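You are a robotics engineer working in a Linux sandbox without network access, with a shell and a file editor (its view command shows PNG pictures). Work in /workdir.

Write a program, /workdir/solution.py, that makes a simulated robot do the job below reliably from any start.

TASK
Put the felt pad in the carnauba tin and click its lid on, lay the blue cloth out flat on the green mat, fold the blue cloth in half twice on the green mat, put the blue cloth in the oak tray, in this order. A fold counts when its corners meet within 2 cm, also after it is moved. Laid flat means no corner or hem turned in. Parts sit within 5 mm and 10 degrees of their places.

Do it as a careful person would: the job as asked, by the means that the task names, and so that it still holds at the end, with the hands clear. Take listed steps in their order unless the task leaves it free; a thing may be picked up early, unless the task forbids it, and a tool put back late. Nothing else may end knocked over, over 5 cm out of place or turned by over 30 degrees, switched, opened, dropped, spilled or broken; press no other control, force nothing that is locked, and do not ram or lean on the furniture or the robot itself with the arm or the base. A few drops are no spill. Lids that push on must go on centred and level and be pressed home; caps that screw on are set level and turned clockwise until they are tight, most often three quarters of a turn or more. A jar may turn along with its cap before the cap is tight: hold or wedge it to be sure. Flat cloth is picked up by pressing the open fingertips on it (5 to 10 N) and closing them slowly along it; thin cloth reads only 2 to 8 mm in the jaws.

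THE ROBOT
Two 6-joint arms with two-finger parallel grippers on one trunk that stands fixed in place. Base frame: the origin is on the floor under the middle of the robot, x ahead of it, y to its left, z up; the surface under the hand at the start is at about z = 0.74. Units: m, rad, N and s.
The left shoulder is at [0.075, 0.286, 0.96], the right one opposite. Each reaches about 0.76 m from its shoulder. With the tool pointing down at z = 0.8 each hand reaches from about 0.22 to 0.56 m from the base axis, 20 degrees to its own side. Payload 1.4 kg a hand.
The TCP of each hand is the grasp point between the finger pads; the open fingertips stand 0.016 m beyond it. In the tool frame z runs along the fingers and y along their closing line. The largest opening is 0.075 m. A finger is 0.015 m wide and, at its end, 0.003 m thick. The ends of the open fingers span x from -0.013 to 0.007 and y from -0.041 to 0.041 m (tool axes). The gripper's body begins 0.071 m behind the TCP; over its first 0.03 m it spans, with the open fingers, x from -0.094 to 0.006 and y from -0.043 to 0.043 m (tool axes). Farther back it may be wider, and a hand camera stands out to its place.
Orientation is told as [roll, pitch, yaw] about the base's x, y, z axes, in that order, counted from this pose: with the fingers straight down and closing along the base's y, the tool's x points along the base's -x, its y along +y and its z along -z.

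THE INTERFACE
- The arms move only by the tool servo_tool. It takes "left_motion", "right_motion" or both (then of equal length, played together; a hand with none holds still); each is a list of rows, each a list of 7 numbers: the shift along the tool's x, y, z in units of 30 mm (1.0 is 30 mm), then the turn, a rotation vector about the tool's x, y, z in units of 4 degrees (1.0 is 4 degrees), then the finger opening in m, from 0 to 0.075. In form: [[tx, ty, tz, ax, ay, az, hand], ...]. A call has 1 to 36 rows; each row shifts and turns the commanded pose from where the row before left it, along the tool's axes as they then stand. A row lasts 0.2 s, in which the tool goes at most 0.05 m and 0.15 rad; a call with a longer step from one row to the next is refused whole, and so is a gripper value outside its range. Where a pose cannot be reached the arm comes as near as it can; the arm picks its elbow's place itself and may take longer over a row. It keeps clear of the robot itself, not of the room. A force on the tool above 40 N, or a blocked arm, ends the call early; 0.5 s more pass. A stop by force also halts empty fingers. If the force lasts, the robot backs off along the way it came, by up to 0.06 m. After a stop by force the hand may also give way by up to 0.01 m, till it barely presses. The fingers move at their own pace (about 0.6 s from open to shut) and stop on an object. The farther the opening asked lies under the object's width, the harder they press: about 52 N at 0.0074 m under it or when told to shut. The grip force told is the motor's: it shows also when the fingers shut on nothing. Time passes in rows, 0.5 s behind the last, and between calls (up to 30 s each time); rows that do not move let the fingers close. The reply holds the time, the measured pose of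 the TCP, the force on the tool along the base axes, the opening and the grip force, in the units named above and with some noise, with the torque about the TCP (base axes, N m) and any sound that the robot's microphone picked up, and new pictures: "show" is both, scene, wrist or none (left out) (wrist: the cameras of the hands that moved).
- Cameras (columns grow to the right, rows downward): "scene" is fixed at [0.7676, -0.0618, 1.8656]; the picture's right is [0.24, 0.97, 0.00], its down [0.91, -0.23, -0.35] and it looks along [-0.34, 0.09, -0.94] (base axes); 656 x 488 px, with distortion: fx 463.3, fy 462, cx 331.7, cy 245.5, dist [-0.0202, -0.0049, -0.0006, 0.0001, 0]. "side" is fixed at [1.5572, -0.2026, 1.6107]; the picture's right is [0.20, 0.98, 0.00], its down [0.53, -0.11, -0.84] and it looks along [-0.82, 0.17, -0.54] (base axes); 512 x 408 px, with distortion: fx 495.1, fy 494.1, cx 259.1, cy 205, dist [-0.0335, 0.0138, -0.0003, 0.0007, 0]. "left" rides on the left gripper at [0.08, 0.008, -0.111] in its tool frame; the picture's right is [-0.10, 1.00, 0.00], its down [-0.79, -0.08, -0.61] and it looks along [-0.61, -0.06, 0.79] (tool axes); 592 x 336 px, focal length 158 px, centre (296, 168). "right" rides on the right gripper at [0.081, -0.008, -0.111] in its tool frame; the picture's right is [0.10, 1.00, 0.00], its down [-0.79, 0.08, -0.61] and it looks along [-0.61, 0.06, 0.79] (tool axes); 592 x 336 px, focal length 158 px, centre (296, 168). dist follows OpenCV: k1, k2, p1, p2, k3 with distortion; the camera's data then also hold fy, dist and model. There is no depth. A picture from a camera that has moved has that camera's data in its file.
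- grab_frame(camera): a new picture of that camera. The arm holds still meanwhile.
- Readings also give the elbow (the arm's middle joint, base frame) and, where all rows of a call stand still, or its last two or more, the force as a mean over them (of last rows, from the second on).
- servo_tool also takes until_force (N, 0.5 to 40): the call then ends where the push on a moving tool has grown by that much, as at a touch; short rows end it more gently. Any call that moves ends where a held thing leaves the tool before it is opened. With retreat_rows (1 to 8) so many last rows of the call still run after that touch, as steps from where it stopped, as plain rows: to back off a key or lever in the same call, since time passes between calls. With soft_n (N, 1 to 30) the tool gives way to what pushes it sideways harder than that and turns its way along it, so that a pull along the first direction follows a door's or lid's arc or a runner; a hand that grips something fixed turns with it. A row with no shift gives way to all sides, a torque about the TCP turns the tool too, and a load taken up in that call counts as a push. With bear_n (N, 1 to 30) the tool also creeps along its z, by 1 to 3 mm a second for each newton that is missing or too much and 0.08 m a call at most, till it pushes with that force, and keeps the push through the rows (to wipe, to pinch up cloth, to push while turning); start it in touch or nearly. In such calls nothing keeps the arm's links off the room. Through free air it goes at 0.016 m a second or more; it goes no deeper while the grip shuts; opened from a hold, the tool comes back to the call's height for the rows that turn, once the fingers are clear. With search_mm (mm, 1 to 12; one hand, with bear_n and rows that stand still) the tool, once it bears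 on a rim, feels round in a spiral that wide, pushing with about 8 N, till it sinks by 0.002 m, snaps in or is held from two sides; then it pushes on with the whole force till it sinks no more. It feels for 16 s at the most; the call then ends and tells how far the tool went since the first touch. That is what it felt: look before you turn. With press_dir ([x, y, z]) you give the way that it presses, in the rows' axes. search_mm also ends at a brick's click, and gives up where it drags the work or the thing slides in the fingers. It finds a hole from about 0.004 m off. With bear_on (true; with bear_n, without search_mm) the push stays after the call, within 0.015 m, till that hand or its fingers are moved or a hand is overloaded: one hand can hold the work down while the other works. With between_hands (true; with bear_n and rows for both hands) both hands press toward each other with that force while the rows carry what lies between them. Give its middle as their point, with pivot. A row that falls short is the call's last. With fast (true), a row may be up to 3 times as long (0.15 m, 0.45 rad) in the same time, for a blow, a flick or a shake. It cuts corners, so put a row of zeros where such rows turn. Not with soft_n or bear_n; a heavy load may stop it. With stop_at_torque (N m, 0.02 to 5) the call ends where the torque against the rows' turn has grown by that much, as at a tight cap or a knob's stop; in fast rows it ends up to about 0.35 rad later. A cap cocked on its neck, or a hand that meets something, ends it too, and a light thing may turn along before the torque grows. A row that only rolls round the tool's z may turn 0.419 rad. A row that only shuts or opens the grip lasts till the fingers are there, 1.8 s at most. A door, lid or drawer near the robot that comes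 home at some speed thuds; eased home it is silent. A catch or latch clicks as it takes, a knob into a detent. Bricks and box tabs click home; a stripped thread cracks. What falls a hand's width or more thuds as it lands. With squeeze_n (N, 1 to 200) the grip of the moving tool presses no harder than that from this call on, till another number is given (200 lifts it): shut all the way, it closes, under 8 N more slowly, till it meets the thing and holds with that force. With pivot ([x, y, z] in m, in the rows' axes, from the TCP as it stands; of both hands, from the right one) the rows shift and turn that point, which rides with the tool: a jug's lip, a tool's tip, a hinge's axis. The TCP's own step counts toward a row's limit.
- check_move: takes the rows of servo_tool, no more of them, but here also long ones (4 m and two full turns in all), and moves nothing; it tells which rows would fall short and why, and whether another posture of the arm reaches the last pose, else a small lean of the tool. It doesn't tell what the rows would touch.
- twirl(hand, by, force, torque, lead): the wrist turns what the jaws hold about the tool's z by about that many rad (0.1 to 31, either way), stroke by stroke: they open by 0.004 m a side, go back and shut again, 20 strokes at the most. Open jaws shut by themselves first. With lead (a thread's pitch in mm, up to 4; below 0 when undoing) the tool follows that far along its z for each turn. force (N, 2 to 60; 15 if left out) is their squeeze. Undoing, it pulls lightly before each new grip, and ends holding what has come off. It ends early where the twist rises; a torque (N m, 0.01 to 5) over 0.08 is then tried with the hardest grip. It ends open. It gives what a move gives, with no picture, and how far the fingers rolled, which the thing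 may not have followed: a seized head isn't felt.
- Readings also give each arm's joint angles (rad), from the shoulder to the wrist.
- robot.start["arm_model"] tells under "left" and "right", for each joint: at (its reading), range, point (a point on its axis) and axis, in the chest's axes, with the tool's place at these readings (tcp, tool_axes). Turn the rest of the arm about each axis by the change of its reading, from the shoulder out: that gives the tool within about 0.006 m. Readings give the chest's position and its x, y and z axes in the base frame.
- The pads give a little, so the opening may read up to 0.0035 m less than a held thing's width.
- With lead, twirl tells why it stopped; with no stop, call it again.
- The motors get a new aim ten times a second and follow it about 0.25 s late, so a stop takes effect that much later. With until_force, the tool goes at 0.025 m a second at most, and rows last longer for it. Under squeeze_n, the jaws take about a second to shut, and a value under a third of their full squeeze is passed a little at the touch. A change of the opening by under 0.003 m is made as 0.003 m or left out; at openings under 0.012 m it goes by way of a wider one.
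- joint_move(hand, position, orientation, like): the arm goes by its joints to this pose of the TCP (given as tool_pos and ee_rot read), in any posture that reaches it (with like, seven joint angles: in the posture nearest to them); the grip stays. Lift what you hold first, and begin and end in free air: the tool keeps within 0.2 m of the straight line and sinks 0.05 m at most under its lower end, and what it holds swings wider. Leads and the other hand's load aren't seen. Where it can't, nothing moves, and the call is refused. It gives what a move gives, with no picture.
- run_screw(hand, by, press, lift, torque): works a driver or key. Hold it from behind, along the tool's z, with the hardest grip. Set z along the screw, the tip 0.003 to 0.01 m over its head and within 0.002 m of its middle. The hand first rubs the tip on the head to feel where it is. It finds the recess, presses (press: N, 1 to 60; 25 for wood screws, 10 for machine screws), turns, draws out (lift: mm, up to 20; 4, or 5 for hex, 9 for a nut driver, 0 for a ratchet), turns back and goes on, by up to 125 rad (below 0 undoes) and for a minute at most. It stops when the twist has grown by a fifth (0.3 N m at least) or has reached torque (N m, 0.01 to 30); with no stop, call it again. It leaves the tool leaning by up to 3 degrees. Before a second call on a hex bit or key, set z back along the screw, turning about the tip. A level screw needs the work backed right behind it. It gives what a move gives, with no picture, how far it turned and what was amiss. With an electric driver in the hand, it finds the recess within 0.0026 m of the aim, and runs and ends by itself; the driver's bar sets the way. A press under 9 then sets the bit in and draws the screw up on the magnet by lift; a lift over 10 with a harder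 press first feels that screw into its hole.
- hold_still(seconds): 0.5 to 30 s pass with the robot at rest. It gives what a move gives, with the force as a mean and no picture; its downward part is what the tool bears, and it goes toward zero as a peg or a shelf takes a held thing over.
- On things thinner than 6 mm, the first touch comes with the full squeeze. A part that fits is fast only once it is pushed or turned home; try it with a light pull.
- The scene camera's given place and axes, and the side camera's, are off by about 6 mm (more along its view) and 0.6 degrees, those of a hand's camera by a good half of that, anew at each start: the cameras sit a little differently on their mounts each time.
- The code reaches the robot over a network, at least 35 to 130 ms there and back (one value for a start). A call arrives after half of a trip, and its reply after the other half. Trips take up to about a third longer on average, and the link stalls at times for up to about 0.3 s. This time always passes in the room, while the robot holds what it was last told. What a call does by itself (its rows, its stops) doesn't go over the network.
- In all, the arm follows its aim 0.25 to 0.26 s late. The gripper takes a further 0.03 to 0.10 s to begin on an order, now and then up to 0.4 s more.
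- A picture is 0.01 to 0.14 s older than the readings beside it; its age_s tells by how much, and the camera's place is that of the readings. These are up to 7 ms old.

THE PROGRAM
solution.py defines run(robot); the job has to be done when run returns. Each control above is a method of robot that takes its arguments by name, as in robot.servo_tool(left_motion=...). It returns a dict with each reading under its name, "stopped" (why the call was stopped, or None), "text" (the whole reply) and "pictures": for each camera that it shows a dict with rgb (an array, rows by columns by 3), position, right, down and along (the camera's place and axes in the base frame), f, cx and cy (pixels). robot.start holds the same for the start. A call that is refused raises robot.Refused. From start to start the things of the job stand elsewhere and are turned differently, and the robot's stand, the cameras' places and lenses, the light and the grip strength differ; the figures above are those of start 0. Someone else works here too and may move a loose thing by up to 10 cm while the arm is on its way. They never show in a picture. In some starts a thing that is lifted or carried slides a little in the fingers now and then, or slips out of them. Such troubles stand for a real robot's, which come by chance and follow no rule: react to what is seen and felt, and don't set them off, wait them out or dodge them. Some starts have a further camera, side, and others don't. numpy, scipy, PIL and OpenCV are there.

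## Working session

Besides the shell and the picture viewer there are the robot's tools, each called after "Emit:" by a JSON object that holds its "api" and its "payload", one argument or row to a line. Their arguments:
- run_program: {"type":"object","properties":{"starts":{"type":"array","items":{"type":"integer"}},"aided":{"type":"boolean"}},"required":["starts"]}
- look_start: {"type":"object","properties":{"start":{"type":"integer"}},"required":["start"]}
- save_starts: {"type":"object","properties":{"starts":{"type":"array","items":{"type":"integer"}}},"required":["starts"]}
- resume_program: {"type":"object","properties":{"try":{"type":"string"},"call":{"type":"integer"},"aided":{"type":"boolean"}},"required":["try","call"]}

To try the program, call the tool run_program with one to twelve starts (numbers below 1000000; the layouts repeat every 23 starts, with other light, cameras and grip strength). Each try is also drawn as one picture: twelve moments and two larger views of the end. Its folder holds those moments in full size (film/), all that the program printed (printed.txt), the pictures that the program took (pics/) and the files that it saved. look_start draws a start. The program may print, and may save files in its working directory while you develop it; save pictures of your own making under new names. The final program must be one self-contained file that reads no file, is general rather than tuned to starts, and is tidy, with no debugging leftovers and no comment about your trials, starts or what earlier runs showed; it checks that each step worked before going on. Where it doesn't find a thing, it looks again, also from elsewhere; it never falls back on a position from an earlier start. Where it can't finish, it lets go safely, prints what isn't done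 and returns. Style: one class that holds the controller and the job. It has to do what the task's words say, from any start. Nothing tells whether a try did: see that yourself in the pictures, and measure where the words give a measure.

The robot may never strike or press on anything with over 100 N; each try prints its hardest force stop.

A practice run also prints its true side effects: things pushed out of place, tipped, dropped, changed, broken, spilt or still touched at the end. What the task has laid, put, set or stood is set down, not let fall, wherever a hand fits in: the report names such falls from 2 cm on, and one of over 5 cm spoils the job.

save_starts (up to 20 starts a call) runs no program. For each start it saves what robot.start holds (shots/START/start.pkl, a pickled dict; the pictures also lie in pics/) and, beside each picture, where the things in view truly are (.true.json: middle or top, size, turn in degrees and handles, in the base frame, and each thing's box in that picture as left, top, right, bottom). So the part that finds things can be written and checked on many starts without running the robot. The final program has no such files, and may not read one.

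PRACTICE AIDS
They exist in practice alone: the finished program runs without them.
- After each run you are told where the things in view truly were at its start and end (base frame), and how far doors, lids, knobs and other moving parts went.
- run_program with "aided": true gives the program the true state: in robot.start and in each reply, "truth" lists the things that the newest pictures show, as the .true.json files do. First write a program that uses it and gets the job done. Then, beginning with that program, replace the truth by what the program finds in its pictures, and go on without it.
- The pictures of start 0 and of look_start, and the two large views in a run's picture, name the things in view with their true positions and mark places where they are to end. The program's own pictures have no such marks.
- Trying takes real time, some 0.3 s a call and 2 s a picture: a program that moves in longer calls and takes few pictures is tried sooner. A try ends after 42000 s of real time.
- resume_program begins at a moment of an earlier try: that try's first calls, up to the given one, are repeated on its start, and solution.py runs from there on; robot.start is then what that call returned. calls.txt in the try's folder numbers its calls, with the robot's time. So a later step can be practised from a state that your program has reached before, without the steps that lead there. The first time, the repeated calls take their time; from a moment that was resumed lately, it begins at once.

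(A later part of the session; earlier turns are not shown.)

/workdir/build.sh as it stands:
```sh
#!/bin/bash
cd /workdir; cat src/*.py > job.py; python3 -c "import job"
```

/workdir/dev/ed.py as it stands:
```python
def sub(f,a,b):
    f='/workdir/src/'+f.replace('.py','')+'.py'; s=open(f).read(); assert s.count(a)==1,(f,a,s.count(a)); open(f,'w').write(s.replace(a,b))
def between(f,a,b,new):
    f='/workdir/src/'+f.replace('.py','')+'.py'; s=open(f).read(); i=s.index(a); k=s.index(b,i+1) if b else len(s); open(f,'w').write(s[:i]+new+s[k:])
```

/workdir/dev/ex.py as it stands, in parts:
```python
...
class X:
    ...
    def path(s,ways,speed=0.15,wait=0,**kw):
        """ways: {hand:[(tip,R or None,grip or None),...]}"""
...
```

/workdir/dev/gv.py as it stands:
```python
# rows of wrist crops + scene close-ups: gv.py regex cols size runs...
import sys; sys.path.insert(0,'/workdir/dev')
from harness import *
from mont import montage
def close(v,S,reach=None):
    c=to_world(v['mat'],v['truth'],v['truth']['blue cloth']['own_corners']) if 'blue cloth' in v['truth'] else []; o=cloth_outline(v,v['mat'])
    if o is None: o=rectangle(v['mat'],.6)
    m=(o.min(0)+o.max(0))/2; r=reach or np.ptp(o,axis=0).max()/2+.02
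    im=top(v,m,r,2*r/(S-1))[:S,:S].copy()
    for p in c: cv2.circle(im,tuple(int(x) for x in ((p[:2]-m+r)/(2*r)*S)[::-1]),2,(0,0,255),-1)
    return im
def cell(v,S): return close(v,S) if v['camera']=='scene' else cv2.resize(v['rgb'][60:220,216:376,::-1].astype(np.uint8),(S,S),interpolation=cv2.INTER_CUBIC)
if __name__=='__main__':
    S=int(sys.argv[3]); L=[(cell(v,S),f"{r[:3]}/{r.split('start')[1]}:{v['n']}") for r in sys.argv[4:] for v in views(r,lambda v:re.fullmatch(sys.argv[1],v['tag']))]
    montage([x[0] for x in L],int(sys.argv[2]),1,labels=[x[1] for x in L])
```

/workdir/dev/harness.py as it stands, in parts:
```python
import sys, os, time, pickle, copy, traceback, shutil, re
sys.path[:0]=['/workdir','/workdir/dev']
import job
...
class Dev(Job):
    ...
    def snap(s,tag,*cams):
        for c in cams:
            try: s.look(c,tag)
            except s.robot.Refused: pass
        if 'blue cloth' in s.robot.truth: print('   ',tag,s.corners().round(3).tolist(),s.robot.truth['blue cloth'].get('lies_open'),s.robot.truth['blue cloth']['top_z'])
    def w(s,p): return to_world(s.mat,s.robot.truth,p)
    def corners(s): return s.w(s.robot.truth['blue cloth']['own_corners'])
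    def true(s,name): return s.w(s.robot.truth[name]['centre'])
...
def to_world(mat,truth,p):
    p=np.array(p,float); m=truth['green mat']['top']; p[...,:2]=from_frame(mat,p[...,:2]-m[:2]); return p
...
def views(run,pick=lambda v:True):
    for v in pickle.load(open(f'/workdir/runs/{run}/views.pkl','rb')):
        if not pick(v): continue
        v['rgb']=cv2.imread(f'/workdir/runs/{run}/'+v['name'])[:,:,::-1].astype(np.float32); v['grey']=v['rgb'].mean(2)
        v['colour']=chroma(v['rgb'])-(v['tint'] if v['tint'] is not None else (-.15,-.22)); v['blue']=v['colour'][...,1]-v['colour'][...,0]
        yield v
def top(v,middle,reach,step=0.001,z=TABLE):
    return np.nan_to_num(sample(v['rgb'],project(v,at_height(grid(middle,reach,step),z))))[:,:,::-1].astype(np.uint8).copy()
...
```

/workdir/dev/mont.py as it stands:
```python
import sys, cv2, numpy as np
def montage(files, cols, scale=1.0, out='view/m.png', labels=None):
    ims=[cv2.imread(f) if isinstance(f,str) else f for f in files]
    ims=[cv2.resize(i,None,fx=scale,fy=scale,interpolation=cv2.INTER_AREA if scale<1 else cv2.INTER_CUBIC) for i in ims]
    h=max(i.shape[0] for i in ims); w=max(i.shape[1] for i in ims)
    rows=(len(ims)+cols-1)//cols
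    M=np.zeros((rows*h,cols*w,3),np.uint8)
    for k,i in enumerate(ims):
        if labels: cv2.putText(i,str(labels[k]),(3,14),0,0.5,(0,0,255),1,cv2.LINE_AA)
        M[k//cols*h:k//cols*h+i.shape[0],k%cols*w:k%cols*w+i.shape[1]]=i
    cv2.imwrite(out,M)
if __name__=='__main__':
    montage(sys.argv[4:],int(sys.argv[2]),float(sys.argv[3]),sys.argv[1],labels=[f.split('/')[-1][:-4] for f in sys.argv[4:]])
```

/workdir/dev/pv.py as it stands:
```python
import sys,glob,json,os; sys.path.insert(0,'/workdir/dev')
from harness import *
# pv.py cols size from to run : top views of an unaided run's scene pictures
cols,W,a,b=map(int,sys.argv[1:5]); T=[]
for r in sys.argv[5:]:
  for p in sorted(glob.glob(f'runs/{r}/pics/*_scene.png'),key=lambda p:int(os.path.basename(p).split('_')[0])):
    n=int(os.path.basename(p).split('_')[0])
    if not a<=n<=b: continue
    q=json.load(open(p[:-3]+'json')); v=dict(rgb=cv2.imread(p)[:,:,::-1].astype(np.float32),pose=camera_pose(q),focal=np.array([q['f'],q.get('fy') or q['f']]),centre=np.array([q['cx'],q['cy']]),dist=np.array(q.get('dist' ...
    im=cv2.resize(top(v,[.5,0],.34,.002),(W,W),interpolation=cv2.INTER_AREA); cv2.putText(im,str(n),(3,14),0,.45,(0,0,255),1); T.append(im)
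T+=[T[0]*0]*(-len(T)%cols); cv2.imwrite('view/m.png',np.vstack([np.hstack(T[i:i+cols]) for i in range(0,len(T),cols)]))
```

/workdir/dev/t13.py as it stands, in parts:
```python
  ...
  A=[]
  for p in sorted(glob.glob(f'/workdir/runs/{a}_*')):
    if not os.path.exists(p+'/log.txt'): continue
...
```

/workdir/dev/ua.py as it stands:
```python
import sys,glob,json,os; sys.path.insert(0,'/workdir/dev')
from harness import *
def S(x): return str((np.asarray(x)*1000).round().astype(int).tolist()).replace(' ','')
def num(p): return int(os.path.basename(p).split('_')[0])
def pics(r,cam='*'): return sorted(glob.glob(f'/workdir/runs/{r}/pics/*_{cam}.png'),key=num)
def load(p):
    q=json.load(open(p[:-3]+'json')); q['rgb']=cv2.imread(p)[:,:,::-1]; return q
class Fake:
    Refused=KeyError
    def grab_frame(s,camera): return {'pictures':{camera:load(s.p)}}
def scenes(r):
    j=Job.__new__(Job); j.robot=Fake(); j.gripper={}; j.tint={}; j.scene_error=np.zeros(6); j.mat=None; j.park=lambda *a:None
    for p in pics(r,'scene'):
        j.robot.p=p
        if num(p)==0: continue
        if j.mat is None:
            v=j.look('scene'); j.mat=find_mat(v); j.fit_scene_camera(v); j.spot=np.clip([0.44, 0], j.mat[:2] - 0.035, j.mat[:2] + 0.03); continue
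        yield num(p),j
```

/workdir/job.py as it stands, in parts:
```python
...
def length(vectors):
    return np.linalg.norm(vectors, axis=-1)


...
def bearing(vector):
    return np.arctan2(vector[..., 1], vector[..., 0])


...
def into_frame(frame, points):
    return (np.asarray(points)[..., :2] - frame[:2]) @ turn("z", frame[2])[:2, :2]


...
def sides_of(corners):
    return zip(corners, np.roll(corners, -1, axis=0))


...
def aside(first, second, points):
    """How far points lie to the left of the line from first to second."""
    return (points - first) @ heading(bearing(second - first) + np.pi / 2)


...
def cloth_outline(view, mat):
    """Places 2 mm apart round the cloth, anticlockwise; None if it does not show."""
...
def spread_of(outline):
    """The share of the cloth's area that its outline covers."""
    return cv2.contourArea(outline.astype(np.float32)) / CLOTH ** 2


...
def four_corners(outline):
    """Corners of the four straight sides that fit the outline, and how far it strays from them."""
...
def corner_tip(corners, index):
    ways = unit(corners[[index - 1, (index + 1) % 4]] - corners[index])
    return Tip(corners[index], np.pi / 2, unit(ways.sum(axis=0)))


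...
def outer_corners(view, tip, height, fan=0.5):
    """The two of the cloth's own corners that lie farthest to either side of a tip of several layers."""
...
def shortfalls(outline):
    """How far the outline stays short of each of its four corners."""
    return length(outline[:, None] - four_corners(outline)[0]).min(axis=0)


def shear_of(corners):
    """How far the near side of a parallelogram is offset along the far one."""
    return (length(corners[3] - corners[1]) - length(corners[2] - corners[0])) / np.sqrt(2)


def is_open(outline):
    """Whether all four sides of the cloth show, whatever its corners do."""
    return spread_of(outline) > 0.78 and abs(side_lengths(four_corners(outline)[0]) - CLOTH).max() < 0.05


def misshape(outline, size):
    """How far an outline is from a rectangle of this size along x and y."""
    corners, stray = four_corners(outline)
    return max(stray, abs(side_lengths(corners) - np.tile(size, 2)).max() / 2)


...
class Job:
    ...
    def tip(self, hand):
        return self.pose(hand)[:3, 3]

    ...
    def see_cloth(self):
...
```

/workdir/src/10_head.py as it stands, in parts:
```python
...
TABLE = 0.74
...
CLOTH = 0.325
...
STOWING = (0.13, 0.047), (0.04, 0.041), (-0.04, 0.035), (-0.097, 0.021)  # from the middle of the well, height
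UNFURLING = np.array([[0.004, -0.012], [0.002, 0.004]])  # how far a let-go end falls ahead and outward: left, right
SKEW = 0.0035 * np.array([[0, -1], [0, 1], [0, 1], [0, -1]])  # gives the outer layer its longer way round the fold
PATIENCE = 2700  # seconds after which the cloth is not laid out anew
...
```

View /workdir/view/m.png

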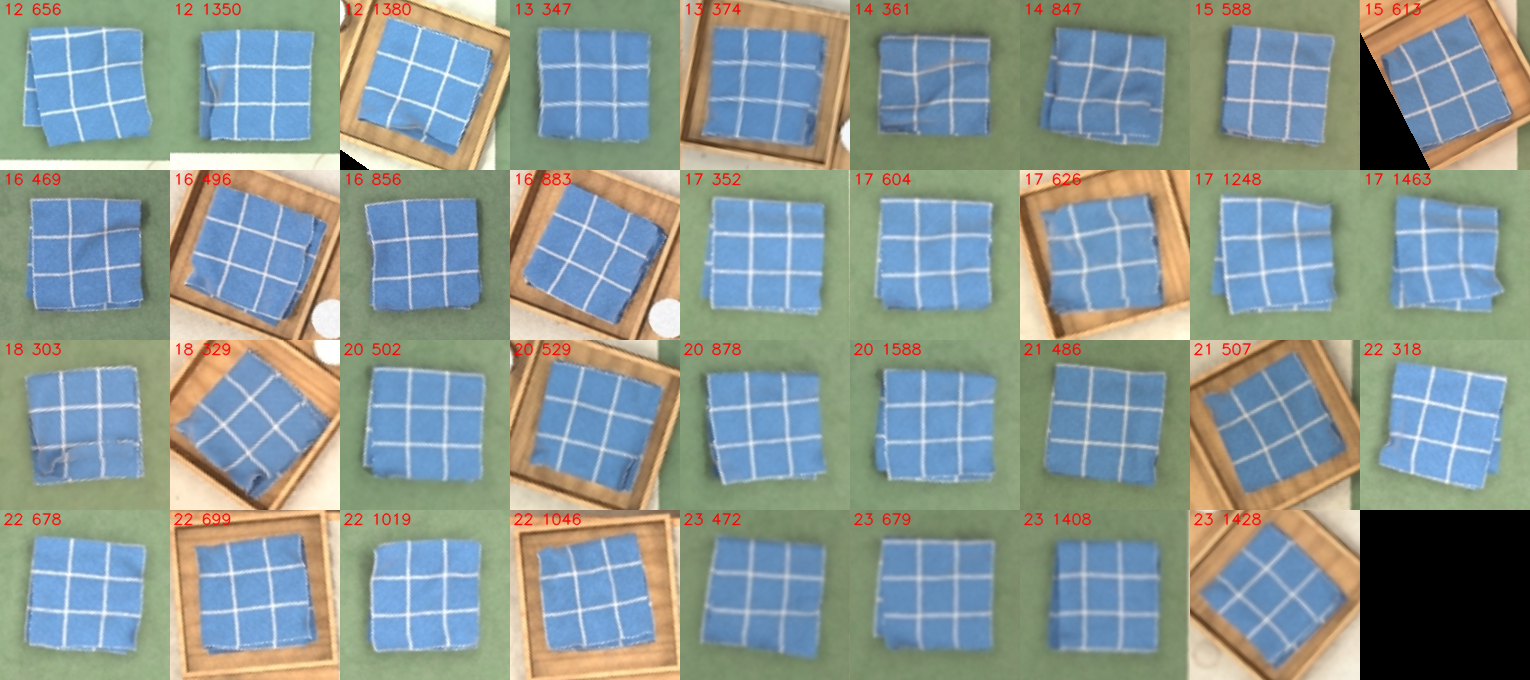

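```bash
cd /workdir; grep -n "def views" -A14 dev/harness.py; cat > dev/t14.py <<'E'
import sys,glob; sys.path.insert(0,'/workdir/dev')
from gv import *
def S(x): return str((np.asarray(x)*1000).round().astype(int).tolist()).replace(' ','')
F=[]
for a in '196 198 201 203 204 216'.split():
  for p in sorted(glob.glob(f'/workdir/runs/{a}_*')):
    r=os.path.basename(p)
    if not os.path.exists(p+'/views.pkl'): continue
    V=list(views(r,lambda v:v.get('label') in('lay','shut') or v['tag'] in('f2','sw'))); cur={}
    for v in V:
        v['t']=to_world(v['mat'],v['truth'],v['truth']['blue cloth']['own_corners']); k=(v.get('label') or v['tag'])+v['camera'][0]
        if k=='sws': cur={}
        v={x:(y.astype(np.uint8) if x=='rgb' else y.astype(np.float16) if x=='blue' else y) for x,y in v.items() if x not in('colour','grey','truth')}
        if k=='layl' and 'layl' in cur: k='openl'
        if k=='f2s':
            if 'layl' in cur and 'f2s' not in cur: cur[k]=v; cur['name']=a+'/'+r.split('start')[1]; F.append(cur)
        else: cur[k]=v
pickle.dump(F,open('/workdir/dev/F.pkl','wb')); print(len(F),F[-1].keys(),F[-1]['layl'].keys())
E
python dev/t14.py
```

```text
56:def views(run,pick=lambda v:True):
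57-    for v in pickle.load(open(f'/workdir/runs/{run}/views.pkl','rb')):
58-        if not pick(v): continue
59-        v['rgb']=cv2.imread(f'/workdir/runs/{run}/'+v['name'])[:,:,::-1].astype(np.float32); v['grey']=v['rgb'].mean(2)
60-        v['colour']=chroma(v['rgb'])-(v['tint'] if v['tint'] is not None else (-.15,-.22)); v['blue']=v['colour'][...,1]-v['colour'][...,0]
61-        yield v
62-def top(v,middle,reach,step=0.001,z=TABLE):
63-    return np.nan_to_num(sample(v['rgb'],project(v,at_height(grid(middle,reach,step),z))))[:,:,::-1].astype(np.uint8).copy()
64-def offline(run,n):
65-    j=Job.__new__(Job); j.__dict__.update(state_at(run,n)); return j
66-def state_at(run,n):
67-    S=pickle.load(open(f'/workdir/runs/{run}/states.pkl','rb')); return dict(dict(grips={}),**S[n])|dict(aim=S[n-1]['aim'],opening=S[n-1]['opening'])
51 dict_keys(['sws', 'shutl', 'shutr', 'layl', 'layr', 'openl', 'f2s', 'name']) dict_keys(['pose', 'focal', 'centre', 'dist', 'blind', 'joints', 'name', 'n', 'camera', 'tag', 'tint', 'mat', 'tray', 'hands', 'widths', 'label', 'rgb', 'blue', 't'])
```

```bash
cd /workdir; cat > dev/t15.py <<'E'
import sys,glob; sys.path.insert(0,'/workdir/dev')
from gv import *
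def S(x): return str((np.asarray(x)*1000).round().astype(int).tolist()).replace(' ','')
F=pickle.load(open('/workdir/dev/F.pkl','rb')); A=[];L=[];N=[]
for f in F:
    if 'sws' not in f or 'shutl' not in f: continue
    t0=f['sws']['t']; o=np.lexsort((t0[:,2],t0[:,0]>t0[:,0].mean()))[[2,3,1,0]]
    T=lambda k:f[k]['t'][o]; tip=lambda k,h='left':f[k]['hands'][h][:3,3]
    hold=(T('shutl')[2:].mean(0)-tip('shutl')); free=T('layl')[2:].mean(0)-tip('layl'); at=tip('layl')-T('layl')[:2].mean(0); fin=T('f2s')[2:].mean(0)-T('f2s')[:2].mean(0)
    gap=tip('layl')-tip('layl','right'); mv=T('f2s')[:2].mean(0)-T('layl')[:2].mean(0); mv0=T('layl')[:2].mean(0)-T('sws')[:2].mean(0)
    if length(fin)>.06 or length(T('f2s')[0]-T('f2s')[1])>.03: continue
    A.append([*hold,*free,*at[:2],*gap[:2],*mv0[:2],*fin[:2]]); N.append(f['name']+' '+S(fin[:2]-at[:2]))
    L.append(cv2.resize(f['layl']['rgb'][70:250,206:386,::-1],(170,170)))
    if f['name']>'201': print(f['name'],'hold',S(hold),'free',S(free),'at',S(at),'gap',S(gap[:2]),'mv',S(mv0[:2]),S(mv[:2]),'fin',S(fin[:2]))
A=np.array(A)*1000; print(A.mean(0).round(),A.std(0).round(1)); Y=A[:,-2:]-A[:,6:8]; print('rel',Y.mean(0),Y.std(0))
for cols in ([0,1,2],[3,4,5],[8,9],[3,4,5,8,9],[3,4,5,6,7,8,9,10,11]):
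    X=np.c_[A[:,cols],np.ones(len(A))]; w=np.linalg.lstsq(X,Y,rcond=None)[0]; print(cols,w.T.round(2).tolist(),(X@w-Y).std(0).round(1))
i=np.argsort(Y[:,1]); montage([L[k] for k in i],9,1,labels=[N[k] for k in i])
E
python dev/t15.py
```

```text
201/12 hold [-9,29,5] free [9,26,11] at [-37,-23,16] gap [0,95] mv [-12,-4] [1,-2] fin [15,-15]
201/15 hold [-3,21,13] free [0,23,9] at [-24,-21,15] gap [13,100] mv [-6,-1] [1,0] fin [10,-13]
201/17 hold [-14,22,13] free [-2,22,19] at [-31,-18,13] gap [-1,106] mv [-15,5] [1,0] fin [11,-3]
201/18 hold [-13,27,9] free [-2,26,14] at [-38,-17,13] gap [4,99] mv [-10,0] [2,-2] fin [6,-5]
201/18 hold [-12,29,4] free [5,25,3] at [-34,-22,11] gap [9,98] mv [-7,-3] [4,2] fin [-3,-7]
201/20 hold [-12,28,12] free [-2,29,10] at [-33,-26,16] gap [1,101] mv [-16,-2] [8,-2] fin [12,-8]
201/21 hold [-11,26,13] free [-1,23,15] at [-37,-21,24] gap [-1,102] mv [-5,-2] [0,0] fin [8,-5]
201/22 hold [-13,30,3] free [-7,21,6] at [-32,-20,19] gap [3,98] mv [0,-1] [11,-2] fin [3,-4]
201/4 hold [-15,25,11] free [-4,25,14] at [-30,-20,14] gap [-5,104] mv [-6,5] [3,1] fin [18,-2]
201/5 hold [-14,26,5] free [-6,30,5] at [-35,-25,15] gap [9,104] mv [-6,-4] [10,-4] fin [1,-5]
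201/7 hold [-13,23,11] free [-4,24,14] at [-33,-13,16] gap [-4,107] mv [-2,-2] [2,2] fin [8,9]
201/9 hold [-11,28,13] free [2,30,13] at [-33,-20,9] gap [3,105] mv [-12,-2] [11,-3] fin [6,2]
203/7 hold [-13,25,10] free [-2,24,12] at [-32,-13,23] gap [-9,103] mv [-8,-3] [-1,7] fin [8,13]
204/233 hold [-12,22,11] free [1,25,8] at [-40,-15,19] gap [5,110] mv [-10,3] [0,0] fin [-11,8]
204/235 hold [-11,25,3] free [-1,29,5] at [-33,-19,19] gap [10,104] mv [-21,-13] [5,-1] fin [-5,3]
204/236 hold [-11,26,15] free [2,26,16] at [-33,-17,18] gap [13,110] mv [-6,-4] [0,1] fin [7,3]
204/238 hold [-15,29,16] free [-2,32,12] at [-38,-7,22] gap [1,112] mv [-20,-2] [0,1] fin [-7,23]
204/240 hold [-8,28,5] free [7,32,1] at [-43,-16,22] gap [-1,107] mv [-6,-4] [0,-1] fin [21,-26]
204/240 hold [-3,22,19] free [10,30,15] at [-40,-24,19] gap [8,97] mv [-8,-2] [9,-5] fin [10,-9]
204/241 hold [-11,20,8] free [1,21,10] at [-39,-15,21] gap [5,109] mv [-8,-1] [0,0] fin [-4,-8]
204/243 hold [-10,28,16] free [3,29,14] at [-44,-14,14] gap [10,99] mv [-5,-4] [1,0] fin [-4,3]
204/244 hold [-9,26,19] free [4,27,16] at [-35,-21,16] gap [0,101] mv [-16,3] [1,0] fin [5,3]
204/244 hold [-8,30,14] free [3,29,13] at [-38,-17,17] gap [7,95] mv [-3,-4] [0,1] fin [-1,7]
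204/246 hold [-17,28,12] free [-9,27,9] at [-38,-15,24] gap [-3,100] mv [-5,-5] [0,1] fin [10,6]
216/231 hold [-13,27,4] free [-7,26,9] at [-32,-17,3] gap [7,109] mv [-5,-1] [3,5] fin [3,2]
[-12.  26.  11.  -1.  26.  12. -35. -20.   5. 103. -13.  -2.   7.  -3.] [ 3.4  3.4  5.2  4.5  3.9  5.8  5.7  5.2  6.2  5.6  8.2  4.7  9.5 11.1]
rel [41.974 16.16 ] [7.235 8.802]
[0, 1, 2] [[-0.23, -0.1, 0.31, 38.41], [-0.22, 1.19, 0.2, -19.33]] [7.  7.9]
[3, 4, 5] [[0.18, -0.05, 0.33, 39.64], [-0.6, 1.23, 0.17, -17.91]] [6.9 7.7]
[8, 9] [[-0.28, 0.01, 42.07], [-0.16, -0.23, 40.76]] [7.  8.7]
[3, 4, 5, 8, 9] [[0.28, -0.12, 0.29, -0.29, -0.03, 46.0], [-0.7, 1.27, 0.26, -0.03, -0.34, 14.69]] [6.7 7.5]
[3, 4, 5, 6, 7, 8, 9, 10, 11] [[0.33, -0.02, 0.36, 0.0, -0.66, -0.51, 0.19, 0.05, 0.01, 8.69], [-0.79, 1.17, 0.27, -0.23, 0.35, 0.08, -0.44, -0.05, -0.25, 24.39]] [6.1 7. ]
```

View /workdir/view/m.png

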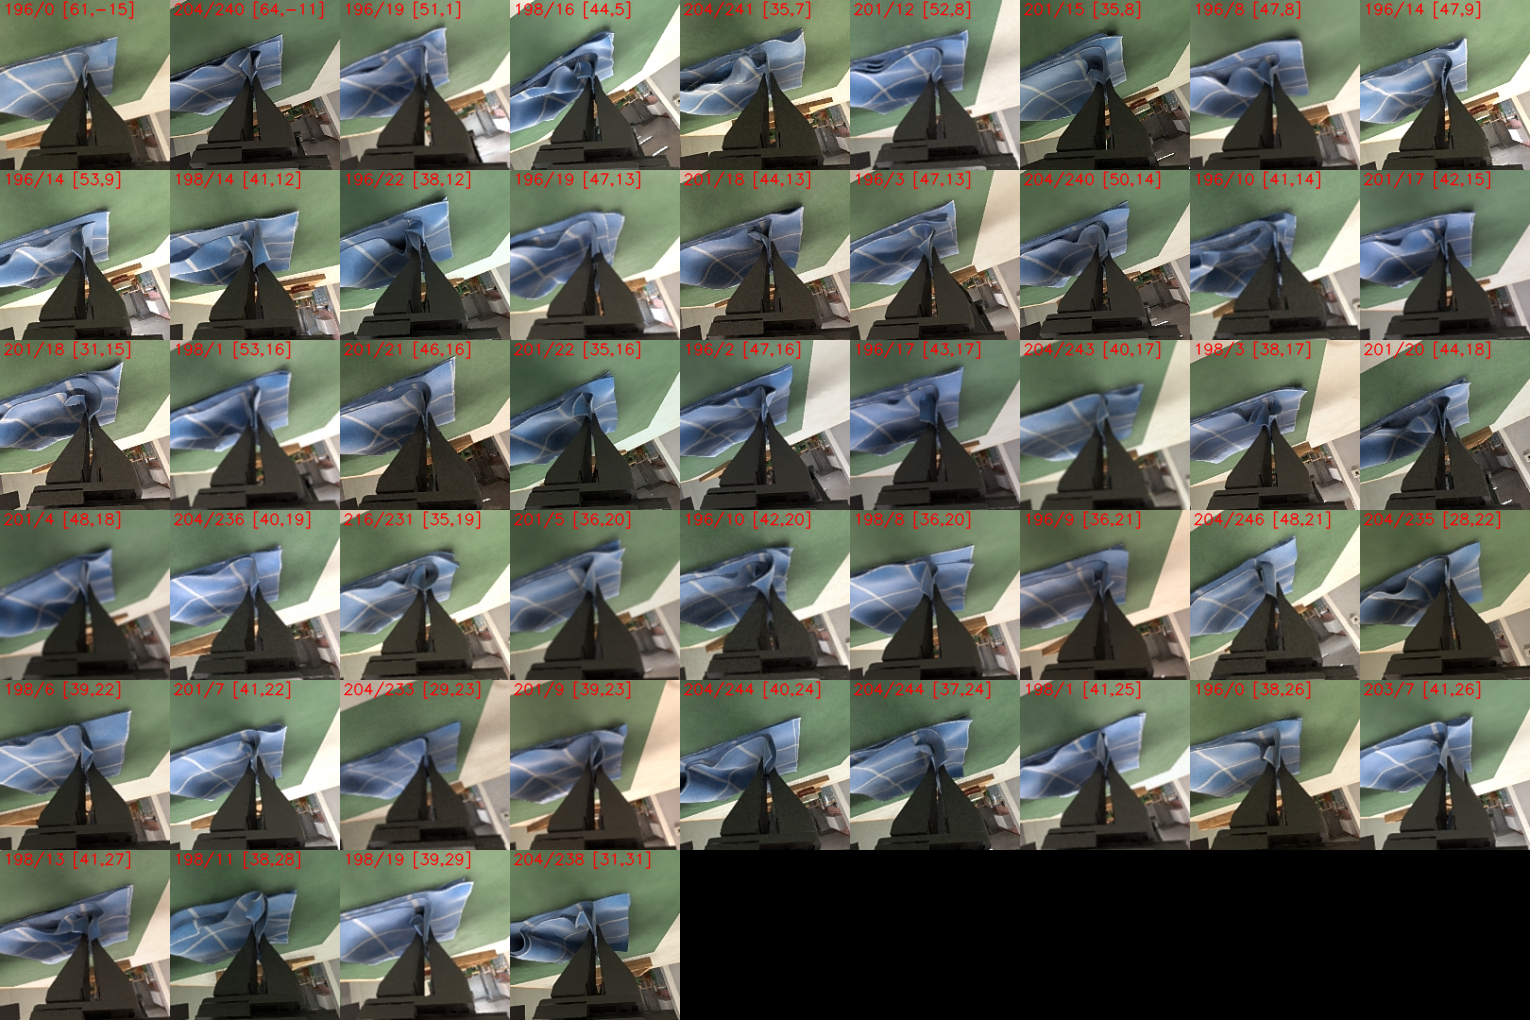

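```bash
cd /workdir; cat > dev/t16.py <<'E'
import sys,glob; sys.path.insert(0,'/workdir/dev')
from gv import *
F=pickle.load(open('/workdir/dev/F.pkl','rb')); G=[]
for f in F:
    if 'sws' not in f or 'shutl' not in f: continue
    r=f['name'].replace('/','_start'); t0=f['sws']['t']; o=np.lexsort((t0[:,2],t0[:,0]>t0[:,0].mean()))[[2,3,1,0]]; T=lambda k:f[k]['t'][o]
    fin=T('f2s')[2:].mean(0)-T('f2s')[:2].mean(0)
    if length(fin)>.06 or length(T('f2s')[0]-T('f2s')[1])>.03: continue
    V=list(views(r,lambda v:f['sws']['n']<=v['n']<=f['f2s']['n'])); c=four_corners(cloth_outline(V[0],V[0]['mat']))[0]; yaw=bearing(c[1]+c[2]-c[0]-c[3]); fr=np.r_[T('layl')[:2,:2].mean(0),yaw]
    g=dict(name=f['name'],fin=into_frame(np.r_[0,0,yaw],fin),pre=into_frame(fr,c),yaw=yaw)
    for h,far,near in (('left',2,3),('right',1,0)):
        W=[v for v in V if v['camera']==h]; k=next(i for i,v in enumerate(W) if v.get('label')=='lay'); plain=[v for v in W[:k] if not v.get('label')]
        est=lambda v,i:into_frame(fr,outer_corners(v,corner_tip(c,i),TABLE+.004,.15).mean(0))
        g[h]=dict(early=est(plain[-1],far),late=est(W[k],far),tip=into_frame(fr,W[k]['hands'][h][:3,3]),z=W[k]['hands'][h][2,3]-TABLE,hold=into_frame(fr,f['shut'+h[0]]['hands'][h][:3,3])-est(plain[-2],near),near=est(plain[-2],near),holdz=f['shut'+h[0]]['hands'][h][2,3]-TABLE,w=W[k]['widths'][h],pic=W[k]['rgb'].astype(np.uint8),pic0=plain[-1]['rgb'].astype(np.uint8))
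    G.append(g)
pickle.dump(G,open('/workdir/dev/G.pkl','wb'))
E
python dev/t16.py; cat > dev/t17.py <<'E'
import pickle,numpy as np
G=pickle.load(open('/workdir/dev/G.pkl','rb')); np.set_printoptions(suppress=True,precision=2,linewidth=200)
a=lambda h,k:1000*np.array([g[h][k] for g in G]); Y=1000*np.array([g['fin'] for g in G]); P=1000*np.array([g['pre'] for g in G])
for h in ('left','right'):
    for k in ('early','late','hold','z','holdz'): print(h,k,a(h,k).mean(0),a(h,k).std(0))
    d=a(h,'early')-a(h,'late'); print(' diff',d.mean(0),d.std(0))
print('Y',Y.mean(0),Y.std(0))
def fit(name,*c):
    X=np.column_stack([*c,np.ones(len(Y))]); w=np.linalg.lstsq(X,Y,rcond=None)[0]; H=np.diag(X@np.linalg.pinv(X)); print(name,w[:-1].T.round(2).tolist(),'loo',((X@w-Y)/(1-H)[:,None]).std(0))
for k in ('early','late'):
    L=a('left','tip')-a('left',k); R=a('right','tip')-a('right',k)
    fit(k,L,R); fit(k+'+hold',L,R,a('left','hold'),a('right','hold')); fit(k+'+z',L,R,a('left','z'),a('right','z'))
fit('near',L,R,a('left','near'),a('right','near'))
fit('pre',L,R,P[:,0],P[:,3]-P[:,2],P[:,2])
fit('holdz',L,R,a('left','holdz'),a('right','holdz'))
E
python dev/t17.py
```

```text
left early [1.27 1.83] [3.52 4.01]
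left late [-0.5   7.43] [2.56 4.82]
left hold [ 25.06 -19.85] [1.15 1.46]
left z 22.075468120235165 2.5057000077431186
left holdz 13.264712639750867 1.4020588157067269
 diff [ 1.77 -5.6 ] [3.44 3.3 ]
right early [   4.46 -156.1 ] [6.85 5.33]
right late [   7.26 -159.36] [7.27 6.07]
right hold [25.34 20.56] [1.23 1.5 ]
right z 20.132681473837422 2.134636450352996
right holdz 13.424895892057886 1.6153880632423403
 diff [-2.8   3.26] [6.34 3.08]
Y [ 6.93 -2.8 ] [10.12 10.46]
early [[1.77, -0.61, -0.79, -0.39], [-0.99, 1.2, 0.52, 0.43]] loo [8.29 8.95]
early+hold [[1.5, -0.78, -1.14, -0.62, 1.66, 1.44, -1.51, 0.11], [-1.04, 1.15, 0.23, 0.28, 0.47, 0.58, -1.1, 0.69]] loo [8.47 9.61]
early+z [[1.6, -0.59, -0.53, -0.34, 0.54, -0.65], [-0.86, 1.18, 0.06, 0.16, -0.28, 1.0]] loo [8.62 9.33]
late [[0.95, -0.13, 0.36, 0.0], [-1.04, 0.49, 0.28, -0.25]] loo [8.33 9.48]
late+hold [[1.06, -0.09, 0.12, 0.06, 1.86, 1.0, -1.54, 0.4], [-1.22, 0.37, 0.4, -0.33, -0.83, 0.69, 0.7, 0.1]] loo [ 8.76 10.24]
late+z [[0.94, -0.2, 0.35, 0.01, 0.4, -0.85], [-1.06, 0.65, 0.3, -0.3, -0.59, 1.64]] loo [8.58 9.37]
near [[0.88, -0.22, 0.56, 0.12, 0.37, 0.11, 0.08, -0.26], [-1.1, 0.5, 0.26, -0.34, -0.34, 0.02, 0.15, 0.3]] loo [7.69 9.76]
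pre [[0.98, -0.26, 0.42, 0.15, -0.14, -0.05, 0.28, 0.1, 0.52, -0.5], [-1.19, 0.78, 0.29, -0.59, 0.66, -0.19, -0.18, -0.36, -0.79, 0.83]] loo [8.41 9.56]
holdz [[1.01, -0.11, 0.33, 0.0, 1.27, -0.45], [-1.13, 0.47, 0.32, -0.25, -1.75, 0.59]] loo [8.51 9.73]
```

```bash
cd /workdir; for n in 137 158 169 180 191 202 213 231 238 245 252 259 350 375 396; do echo -n "$n:$(( $(stat -c %Y runs/217_start300/pics/${n}_scene.png) % 100000 )) "; done; echo; grep grab_frame runs/217_start300/calls.txt | awk '$1>130 && $1<400{printf "%s:%s ",$1,$2}'; echo; for s in 312 313 315 316 318 321 322 323; do echo -n "$s $(stat -c %y runs/218_start$s/calls.txt | cut -c12-19)  "; done; echo; sed -n 160,192p runs/217_start300/calls.txt | awk '{printf "%s:%s ",$2,substr($4,1,2)}'; python dev/pv.py 7 215 130 480 218_start319
```

```text
137:0 158:0 169:0 180:0 191:0 202:0 213:0 231:0 238:0 245:0 252:0 259:0 350:0 375:0 396:0 
131:215.7 138:228.9 141:235.8 151:253.9 161:273.4 171:291.3 181:310.9 197:346.9 204:364.4 211:381.7 218:399.0 225:416.3 232:433.6 239:451.1 246:468.4 253:485.7 260:503.0 267:520.3 274:538.0 281:555.5 288:572.8 295:590.2 302:607.5 309:624.8 316:642.1 339:678.7 359:722.9 387:779.0 394:791.8 398:801.1 
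312 00:00:00  313 00:00:00  315 00:00:00  316 00:00:00  318 00:00:00  321 00:00:00  322 00:00:00  323 00:00:00  
273.3:se 273.4:gr 273.6:ch 279.1:se 280.1:se 281.4:se 283.6:se 284.4:se 285.1:se 286.3:se 291.2:se 291.3:gr 291.5:ch 297.8:se 298.8:se 300.1:se 302.3:se 303.2:se 303.9:se 305.1:se 310.8:se 310.9:gr 311.1:ch 316.2:se 317.0:se 317.9:se 319.3:se 322.1:se 323.6:se 325.1:se 326.3:se 327.3:se 332.2:se 
```

View /workdir/view/m.png

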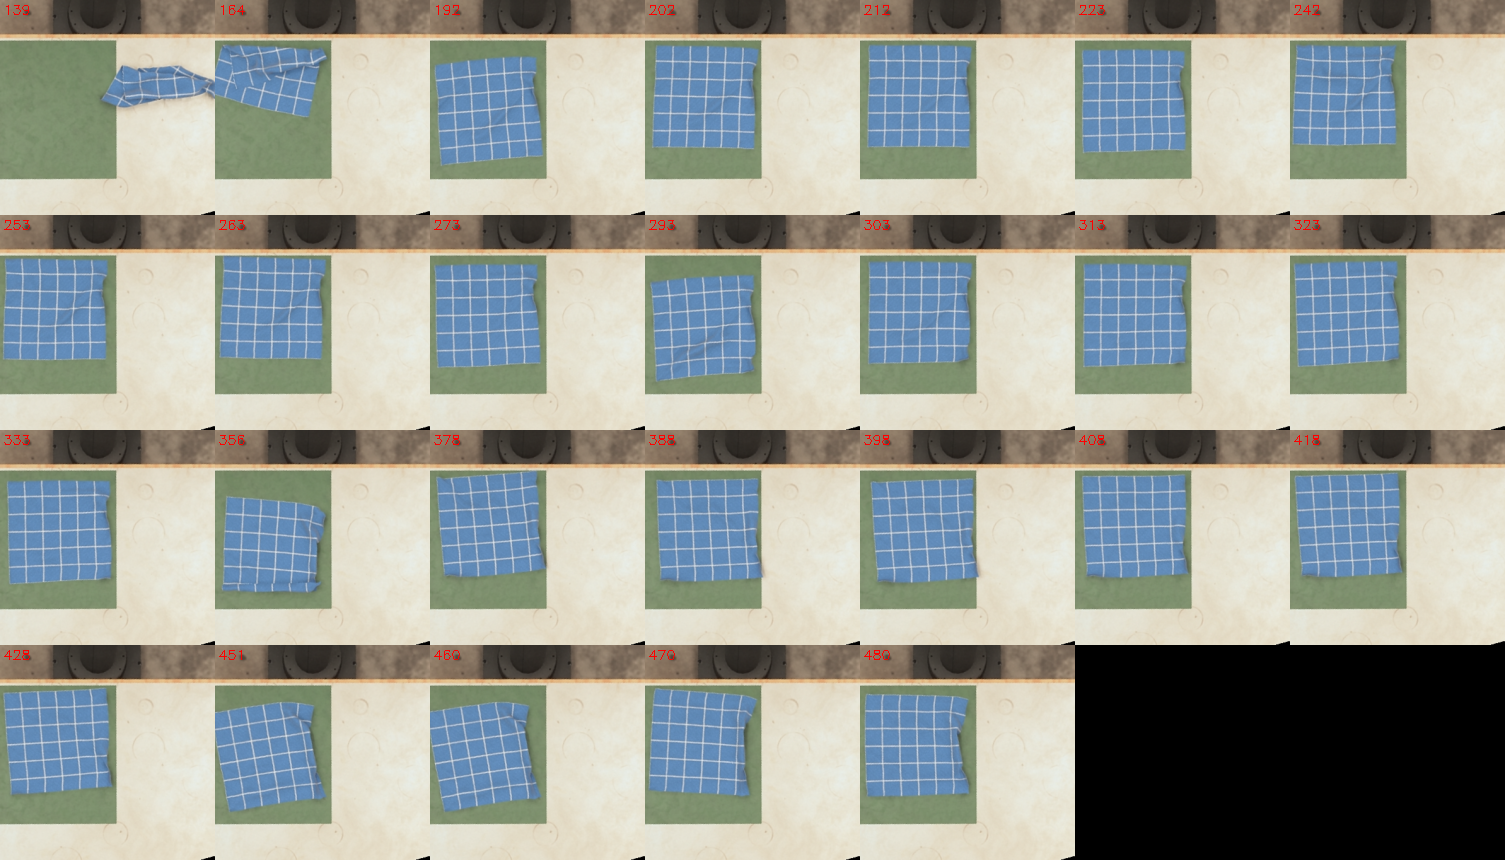

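```bash
cd /workdir; for f in runs/{19,20,21}[0-9]_*/log.txt; do grep -A1 "^OFF midWAD\|^OFF mid!" $f | grep -v '^--' | tr '\n' ' ' | sed "s/OFF //g; s/#[0-9]* //g; s|^|${f:5:3}/${f:14:3} |; s/$/\n/"; done; cat > dev/u4.py <<'E'
import sys; sys.path.insert(0,'/workdir/dev')
from ua import *
from mont import montage
L=[];N=[]
for r in sys.argv[1:]:
    W=[(num(p),p.split('_')[-1][0]) for p in pics(r) if p.endswith(('left.png','right.png'))]; last=0
    for n,j in scenes(r):
        w=''.join(c for k,c in W if last<k<n); last=n
        if w not in('lr','lrlr','lrlrlr'): continue
        o=j.see_cloth()
        if .7<spread_of(o)<.88: L.append(top(j.scene,o.mean(0),.175,.35/249)[:250,:250]); N.append(r[-2:]+' %d '%n+w)
montage(L,6,1,labels=N)
E
python dev/u4.py 218_start312 218_start323
```

```text
201/12/ midWAD l-1 r-2 t369+1.0 sweep l[0.441 0.079 0.757] F[-1  1  0] w24.3 g0 r[ 0.446 -0.21   0.756] F[0 0 0] w23.8 g0  
201/17/ midWAD l-2 r1 t432+0.9 sweep l[0.432 0.109 0.756] F[0 0 0] w23.8 g0 r[ 0.438 -0.183  0.757] F[0 0 0] w23.8 g0  
201/21/ midWAD l-19 r-4 t294+1.0 sweep l[0.472 0.12  0.755] F[ 1 -1  0] w24.4 g0 r[ 0.467 -0.17   0.755] F[0 0 0] w23.9 g0  
201/9/l midWAD l1 r-2 t562+1.0 sweep l[0.438 0.052 0.757] F[1 0 0] w24.4 g0 r[ 0.439 -0.236  0.756] F[ 1 -1  0] w24.4 g0  
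202/7/l mid! l-1 r-20 t442+1.0 sweep l[0.443 0.109 0.757] F[ 1 -1  0] w23.8 g0 r[ 0.442 -0.179  0.759] F[-1  0  0] w23.4 g0  
204/236 midWAD l4 r-2 t349+1.0 sweep l[0.435 0.141 0.756] F[0 0 0] w23.5 g0 r[ 0.436 -0.14   0.757] F[ 1  0 -1] w24.1 g0  midWAD l3 r-1 t471+1.0 sweep l[0.435 0.158 0.758] F[ 0 -1  0] w24.1 g0 r[ 0.431 -0.133  0.757] F[ 0  1 -1] w23.8 g0  
```

View /workdir/view/m.png

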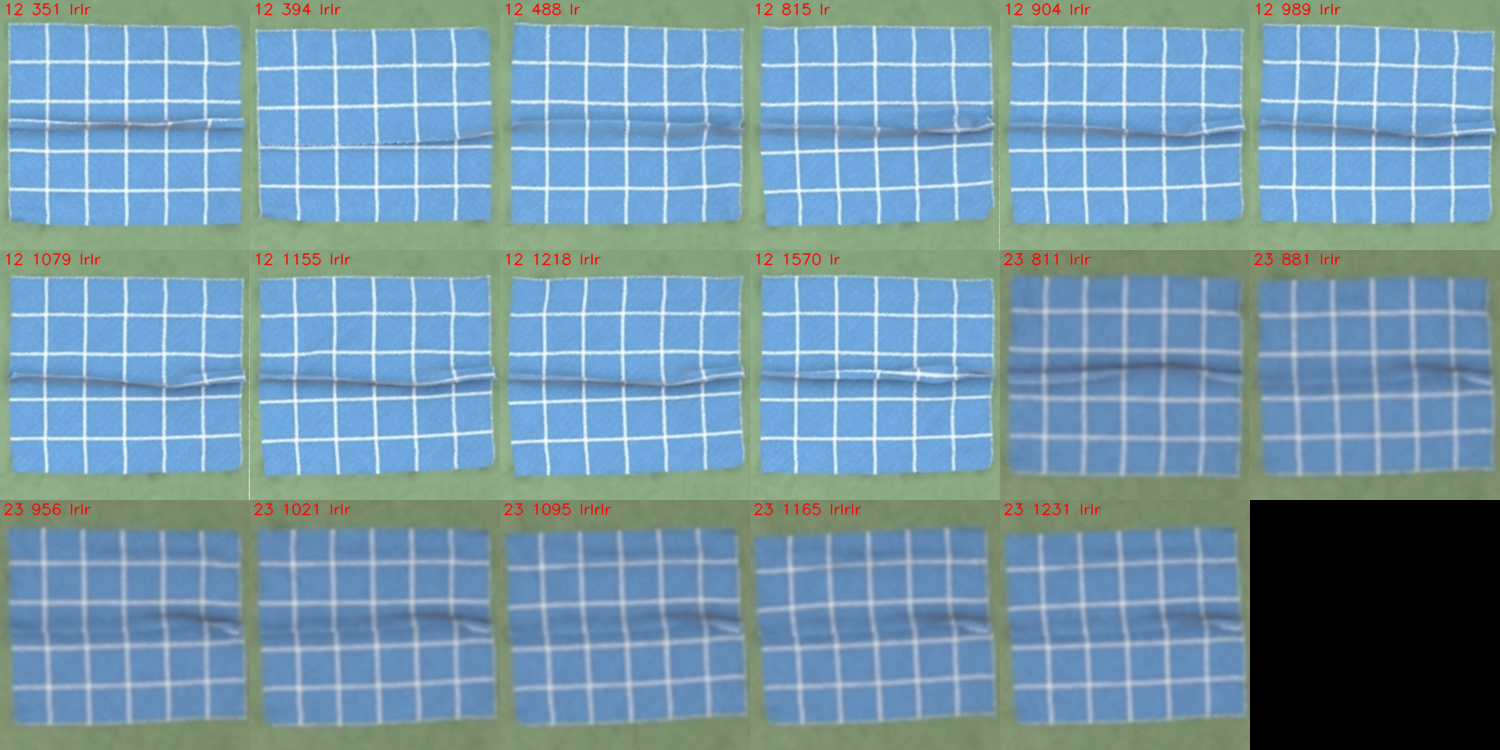

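```bash
cd /workdir; cat > dev/t18.py <<'E'
import glob,re,os
for p in sorted(glob.glob('/workdir/runs/1[6-9]*/log.txt')+glob.glob('/workdir/runs/2*/log.txt')):
    L=open(p).read().split('\n'); src=open(os.path.dirname(p)+'/job_used.py').read() if os.path.exists(os.path.dirname(p)+'/job_used.py') else ''
    for i,l in enumerate(L):
        if l.startswith('OFF f1 '):
            ws=[]
            for m in L[max(0,i-16):i]:
                w=re.findall(r'w(\d+\.\d) g(\d+)',m)
                if len(w)==2 and max(float(x[0]) for x in w)<20 and not ws: ws=w
            if ws and any(float(a)>8.8 and int(b)>7 for a,b in ws): print(p[14:17],p.split('start')[1][:-8],'61' if '0.061' in src else '',' '.join(a+'/'+b for a,b in ws),*l.split()[3:])
E
python dev/t18.py
```

```text
174 18  8.6/0 9.1/20 [[1,-1,3],[16,-2,3]] m6
174 6  6.6/4 9.2/16 [] m45
189 16 61 9.0/12 7.4/1 [] m53
189 4 61 9.9/12 7.8/0 [[-15,3,3],[3,3,6]] m5
189 6 61 6.6/2 9.9/21 [[4,-3,5],[12,9,5]] m7
190 18 61 9.8/18 2.9/7 [] m55
196 19 61 10.8/22 7.6/0 [[16,-16,3],[11,20,4]] m11
196 3 61 9.6/22 7.4/0 [[-69,64,12],[46,-29,6]] m68
198 5 61 8.7/21 10.1/27 [[-12,6,12],[-12,8,12]] m5
201 12 61 10.3/23 6.5/1 [] m57
201 17 61 10.1/20 6.8/2 [] m59
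201 21 61 6.8/2 10.1/17 [] m60
201 9 61 7.6/2 9.2/29 [] m60
204 236 61 8.2/0 10.5/19 [] m59
204 236 61 10.2/26 7.1/0 [] m55
```

```bash
cd /workdir; python dev/pv.py 9 170 848 1030 218_start314; cp view/m.png view/a.png; python dev/pv.py 9 170 627 930 218_start317; cp view/m.png view/b.png;  python dev/pv.py 9 170 497 700 218_start316; cp view/m.png view/c.png; python dev/pv.py 9 170 362 560 218_start314; python -c "
import cv2,numpy as np
cv2.imwrite('view/m.png',np.vstack([cv2.imread(f'view/{x}.png')[:h] for x,h in (('a',170),('b',340),('c',170),('m',170))]))"
```

```text
(no output)
```

View /workdir/view/m.png

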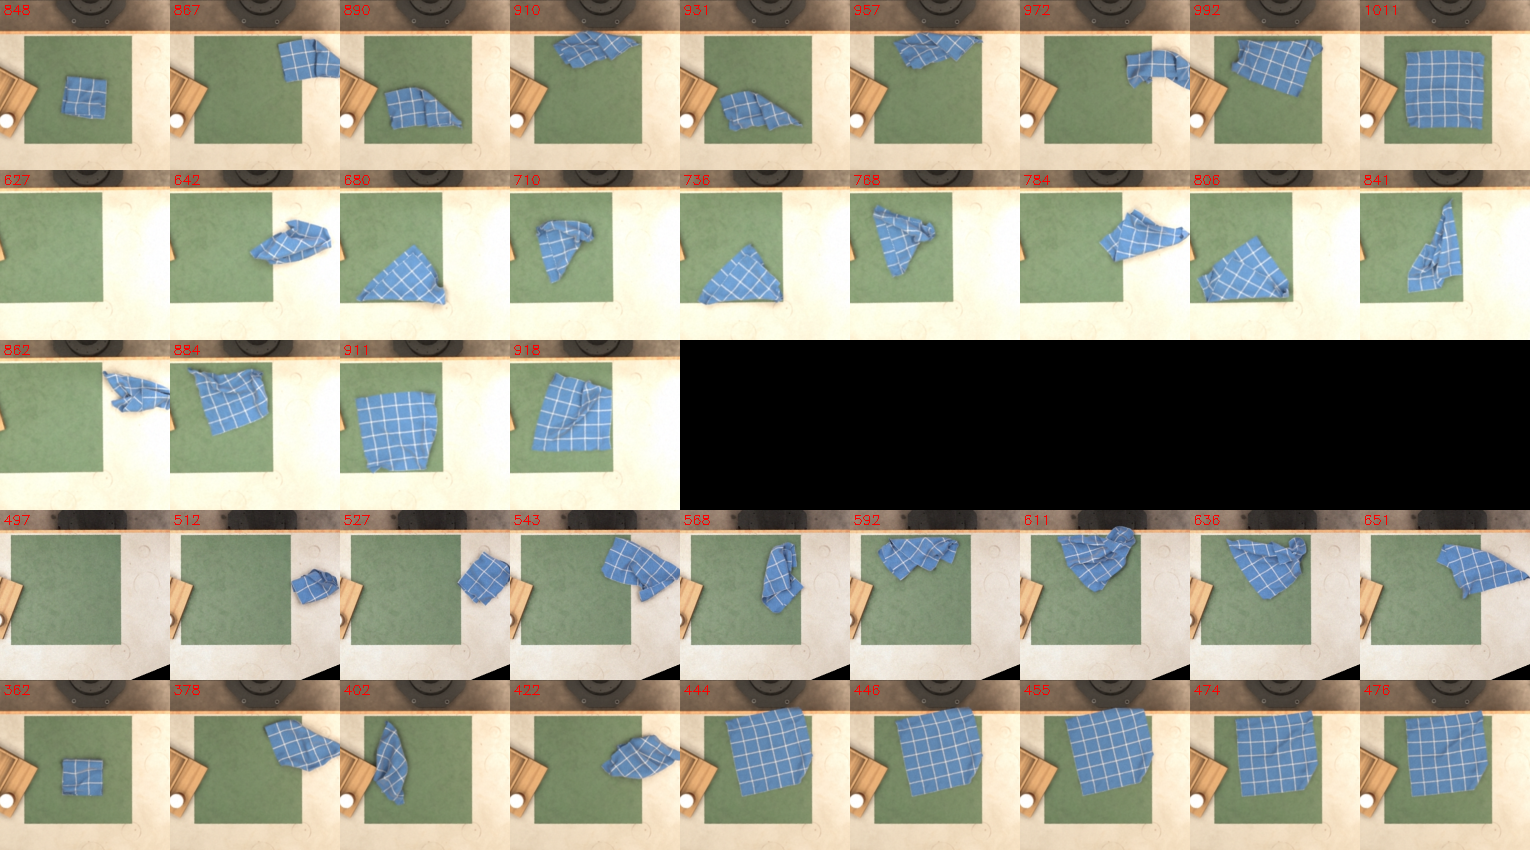

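```bash
cd /workdir; cat > dev/e.py <<'E'
from ed import *
sub('10_head','[[0.004, -0.012], [0.002, 0.004]]','[[0.004, -0.011], [0.003, 0.003]]')
sub('10_head','SKEW = 0.0035 *','SKEW = 0.0022 *')
sub('42_cloth_vision','def shear_of(','''def dents_of(outline):
    """How far the right, far, left and near hem stray from straight, away from the corners."""
    corners = four_corners(outline)[0]
    hems = outline[length(outline[:, None] - corners).min(axis=1) > 0.02 + 1.5 * shortfalls(outline).max()]
    gaps = abs(np.array([aside(first, second, hems) for first, second in sides_of(corners)]))
    return np.max(gaps * (gaps == gaps.min(axis=0)), axis=1, initial=0)


def shear_of(''')
E
cd dev; python e.py; cd ..; ./build.sh; cat > dev/u5.py <<'E'
import sys; sys.path.insert(0,'/workdir/dev')
from ua import *
for r in sorted(glob.glob('/workdir/runs/21[78]_*')):
    r=os.path.basename(r); out=[]; prev=None; last=0
    for n,j in scenes(r):
        dn=n-last; last=n
        try: o=j.see_cloth()
        except RuntimeError: continue
        if prev is not None and dn>17: out.append(prev)
        m=misshape(o,(CLOTH,CLOTH)); prev=None
        if is_open(o) and m>.0075 and dents_of(o).max()>.005: prev='%d:m%s,s%s%s'%(n,S(m),S(shortfalls(o).max()),S(dents_of(o)))
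    if out: print(r[-3:],*out)
E
python dev/u5.py; ls runs/218_start315/pics/*.png | sort -V | tail -6; python -c "
import cv2,glob,numpy as np
P=sorted(glob.glob('runs/218_start315/pics/*.png'),key=lambda p:int(p.split('/')[-1].split('_')[0]))[-4:]
I=[cv2.imread(p) for p in P]; I=[cv2.resize(i,(int(i.shape[1]*230/i.shape[0]),230),interpolation=cv2.INTER_AREA) for i in I]; cv2.imwrite('view/m.png',np.hstack(I))"
```

```text
302 1322:m18,s24[6,6,3,3]
304 569:m30,s21[5,30,3,9]
311 952:m10,s14[2,2,6,2]
314 455:m37,s49[2,1,5,8] 1409:m18,s5[1,17,1,2]
315 313:m8,s6[2,2,7,6]
319 223:m10,s4[2,2,10,3] 273:m10,s5[2,3,11,2] 333:m10,s4[1,2,10,2] 428:m8,s3[2,2,7,2] 510:m21,s6[2,21,21,2] 591:m14,s4[2,2,11,2] 649:m8,s3[1,3,7,2] 895:m18,s8[3,2,20,2] 980:m18,s8[2,2,2,14] 1137:m17,s11[1,13,2,2] 1236:m13,s9[1,10,1,4] 1315:m18,s6[1,2,3,17] 1354:m20,s5[2,2,20,20]
320 1297:m23,s9[23,2,4,2] 1386:m16,s7[13,2,2,3] 1455:m9,s8[9,2,2,2]
runs/218_start315/pics/595_scene.png
runs/218_start315/pics/613_scene.png
runs/218_start315/pics/614_scene.png
runs/218_start315/pics/616_right.png
runs/218_start315/pics/618_right.png
runs/218_start315/pics/620_right.png
```

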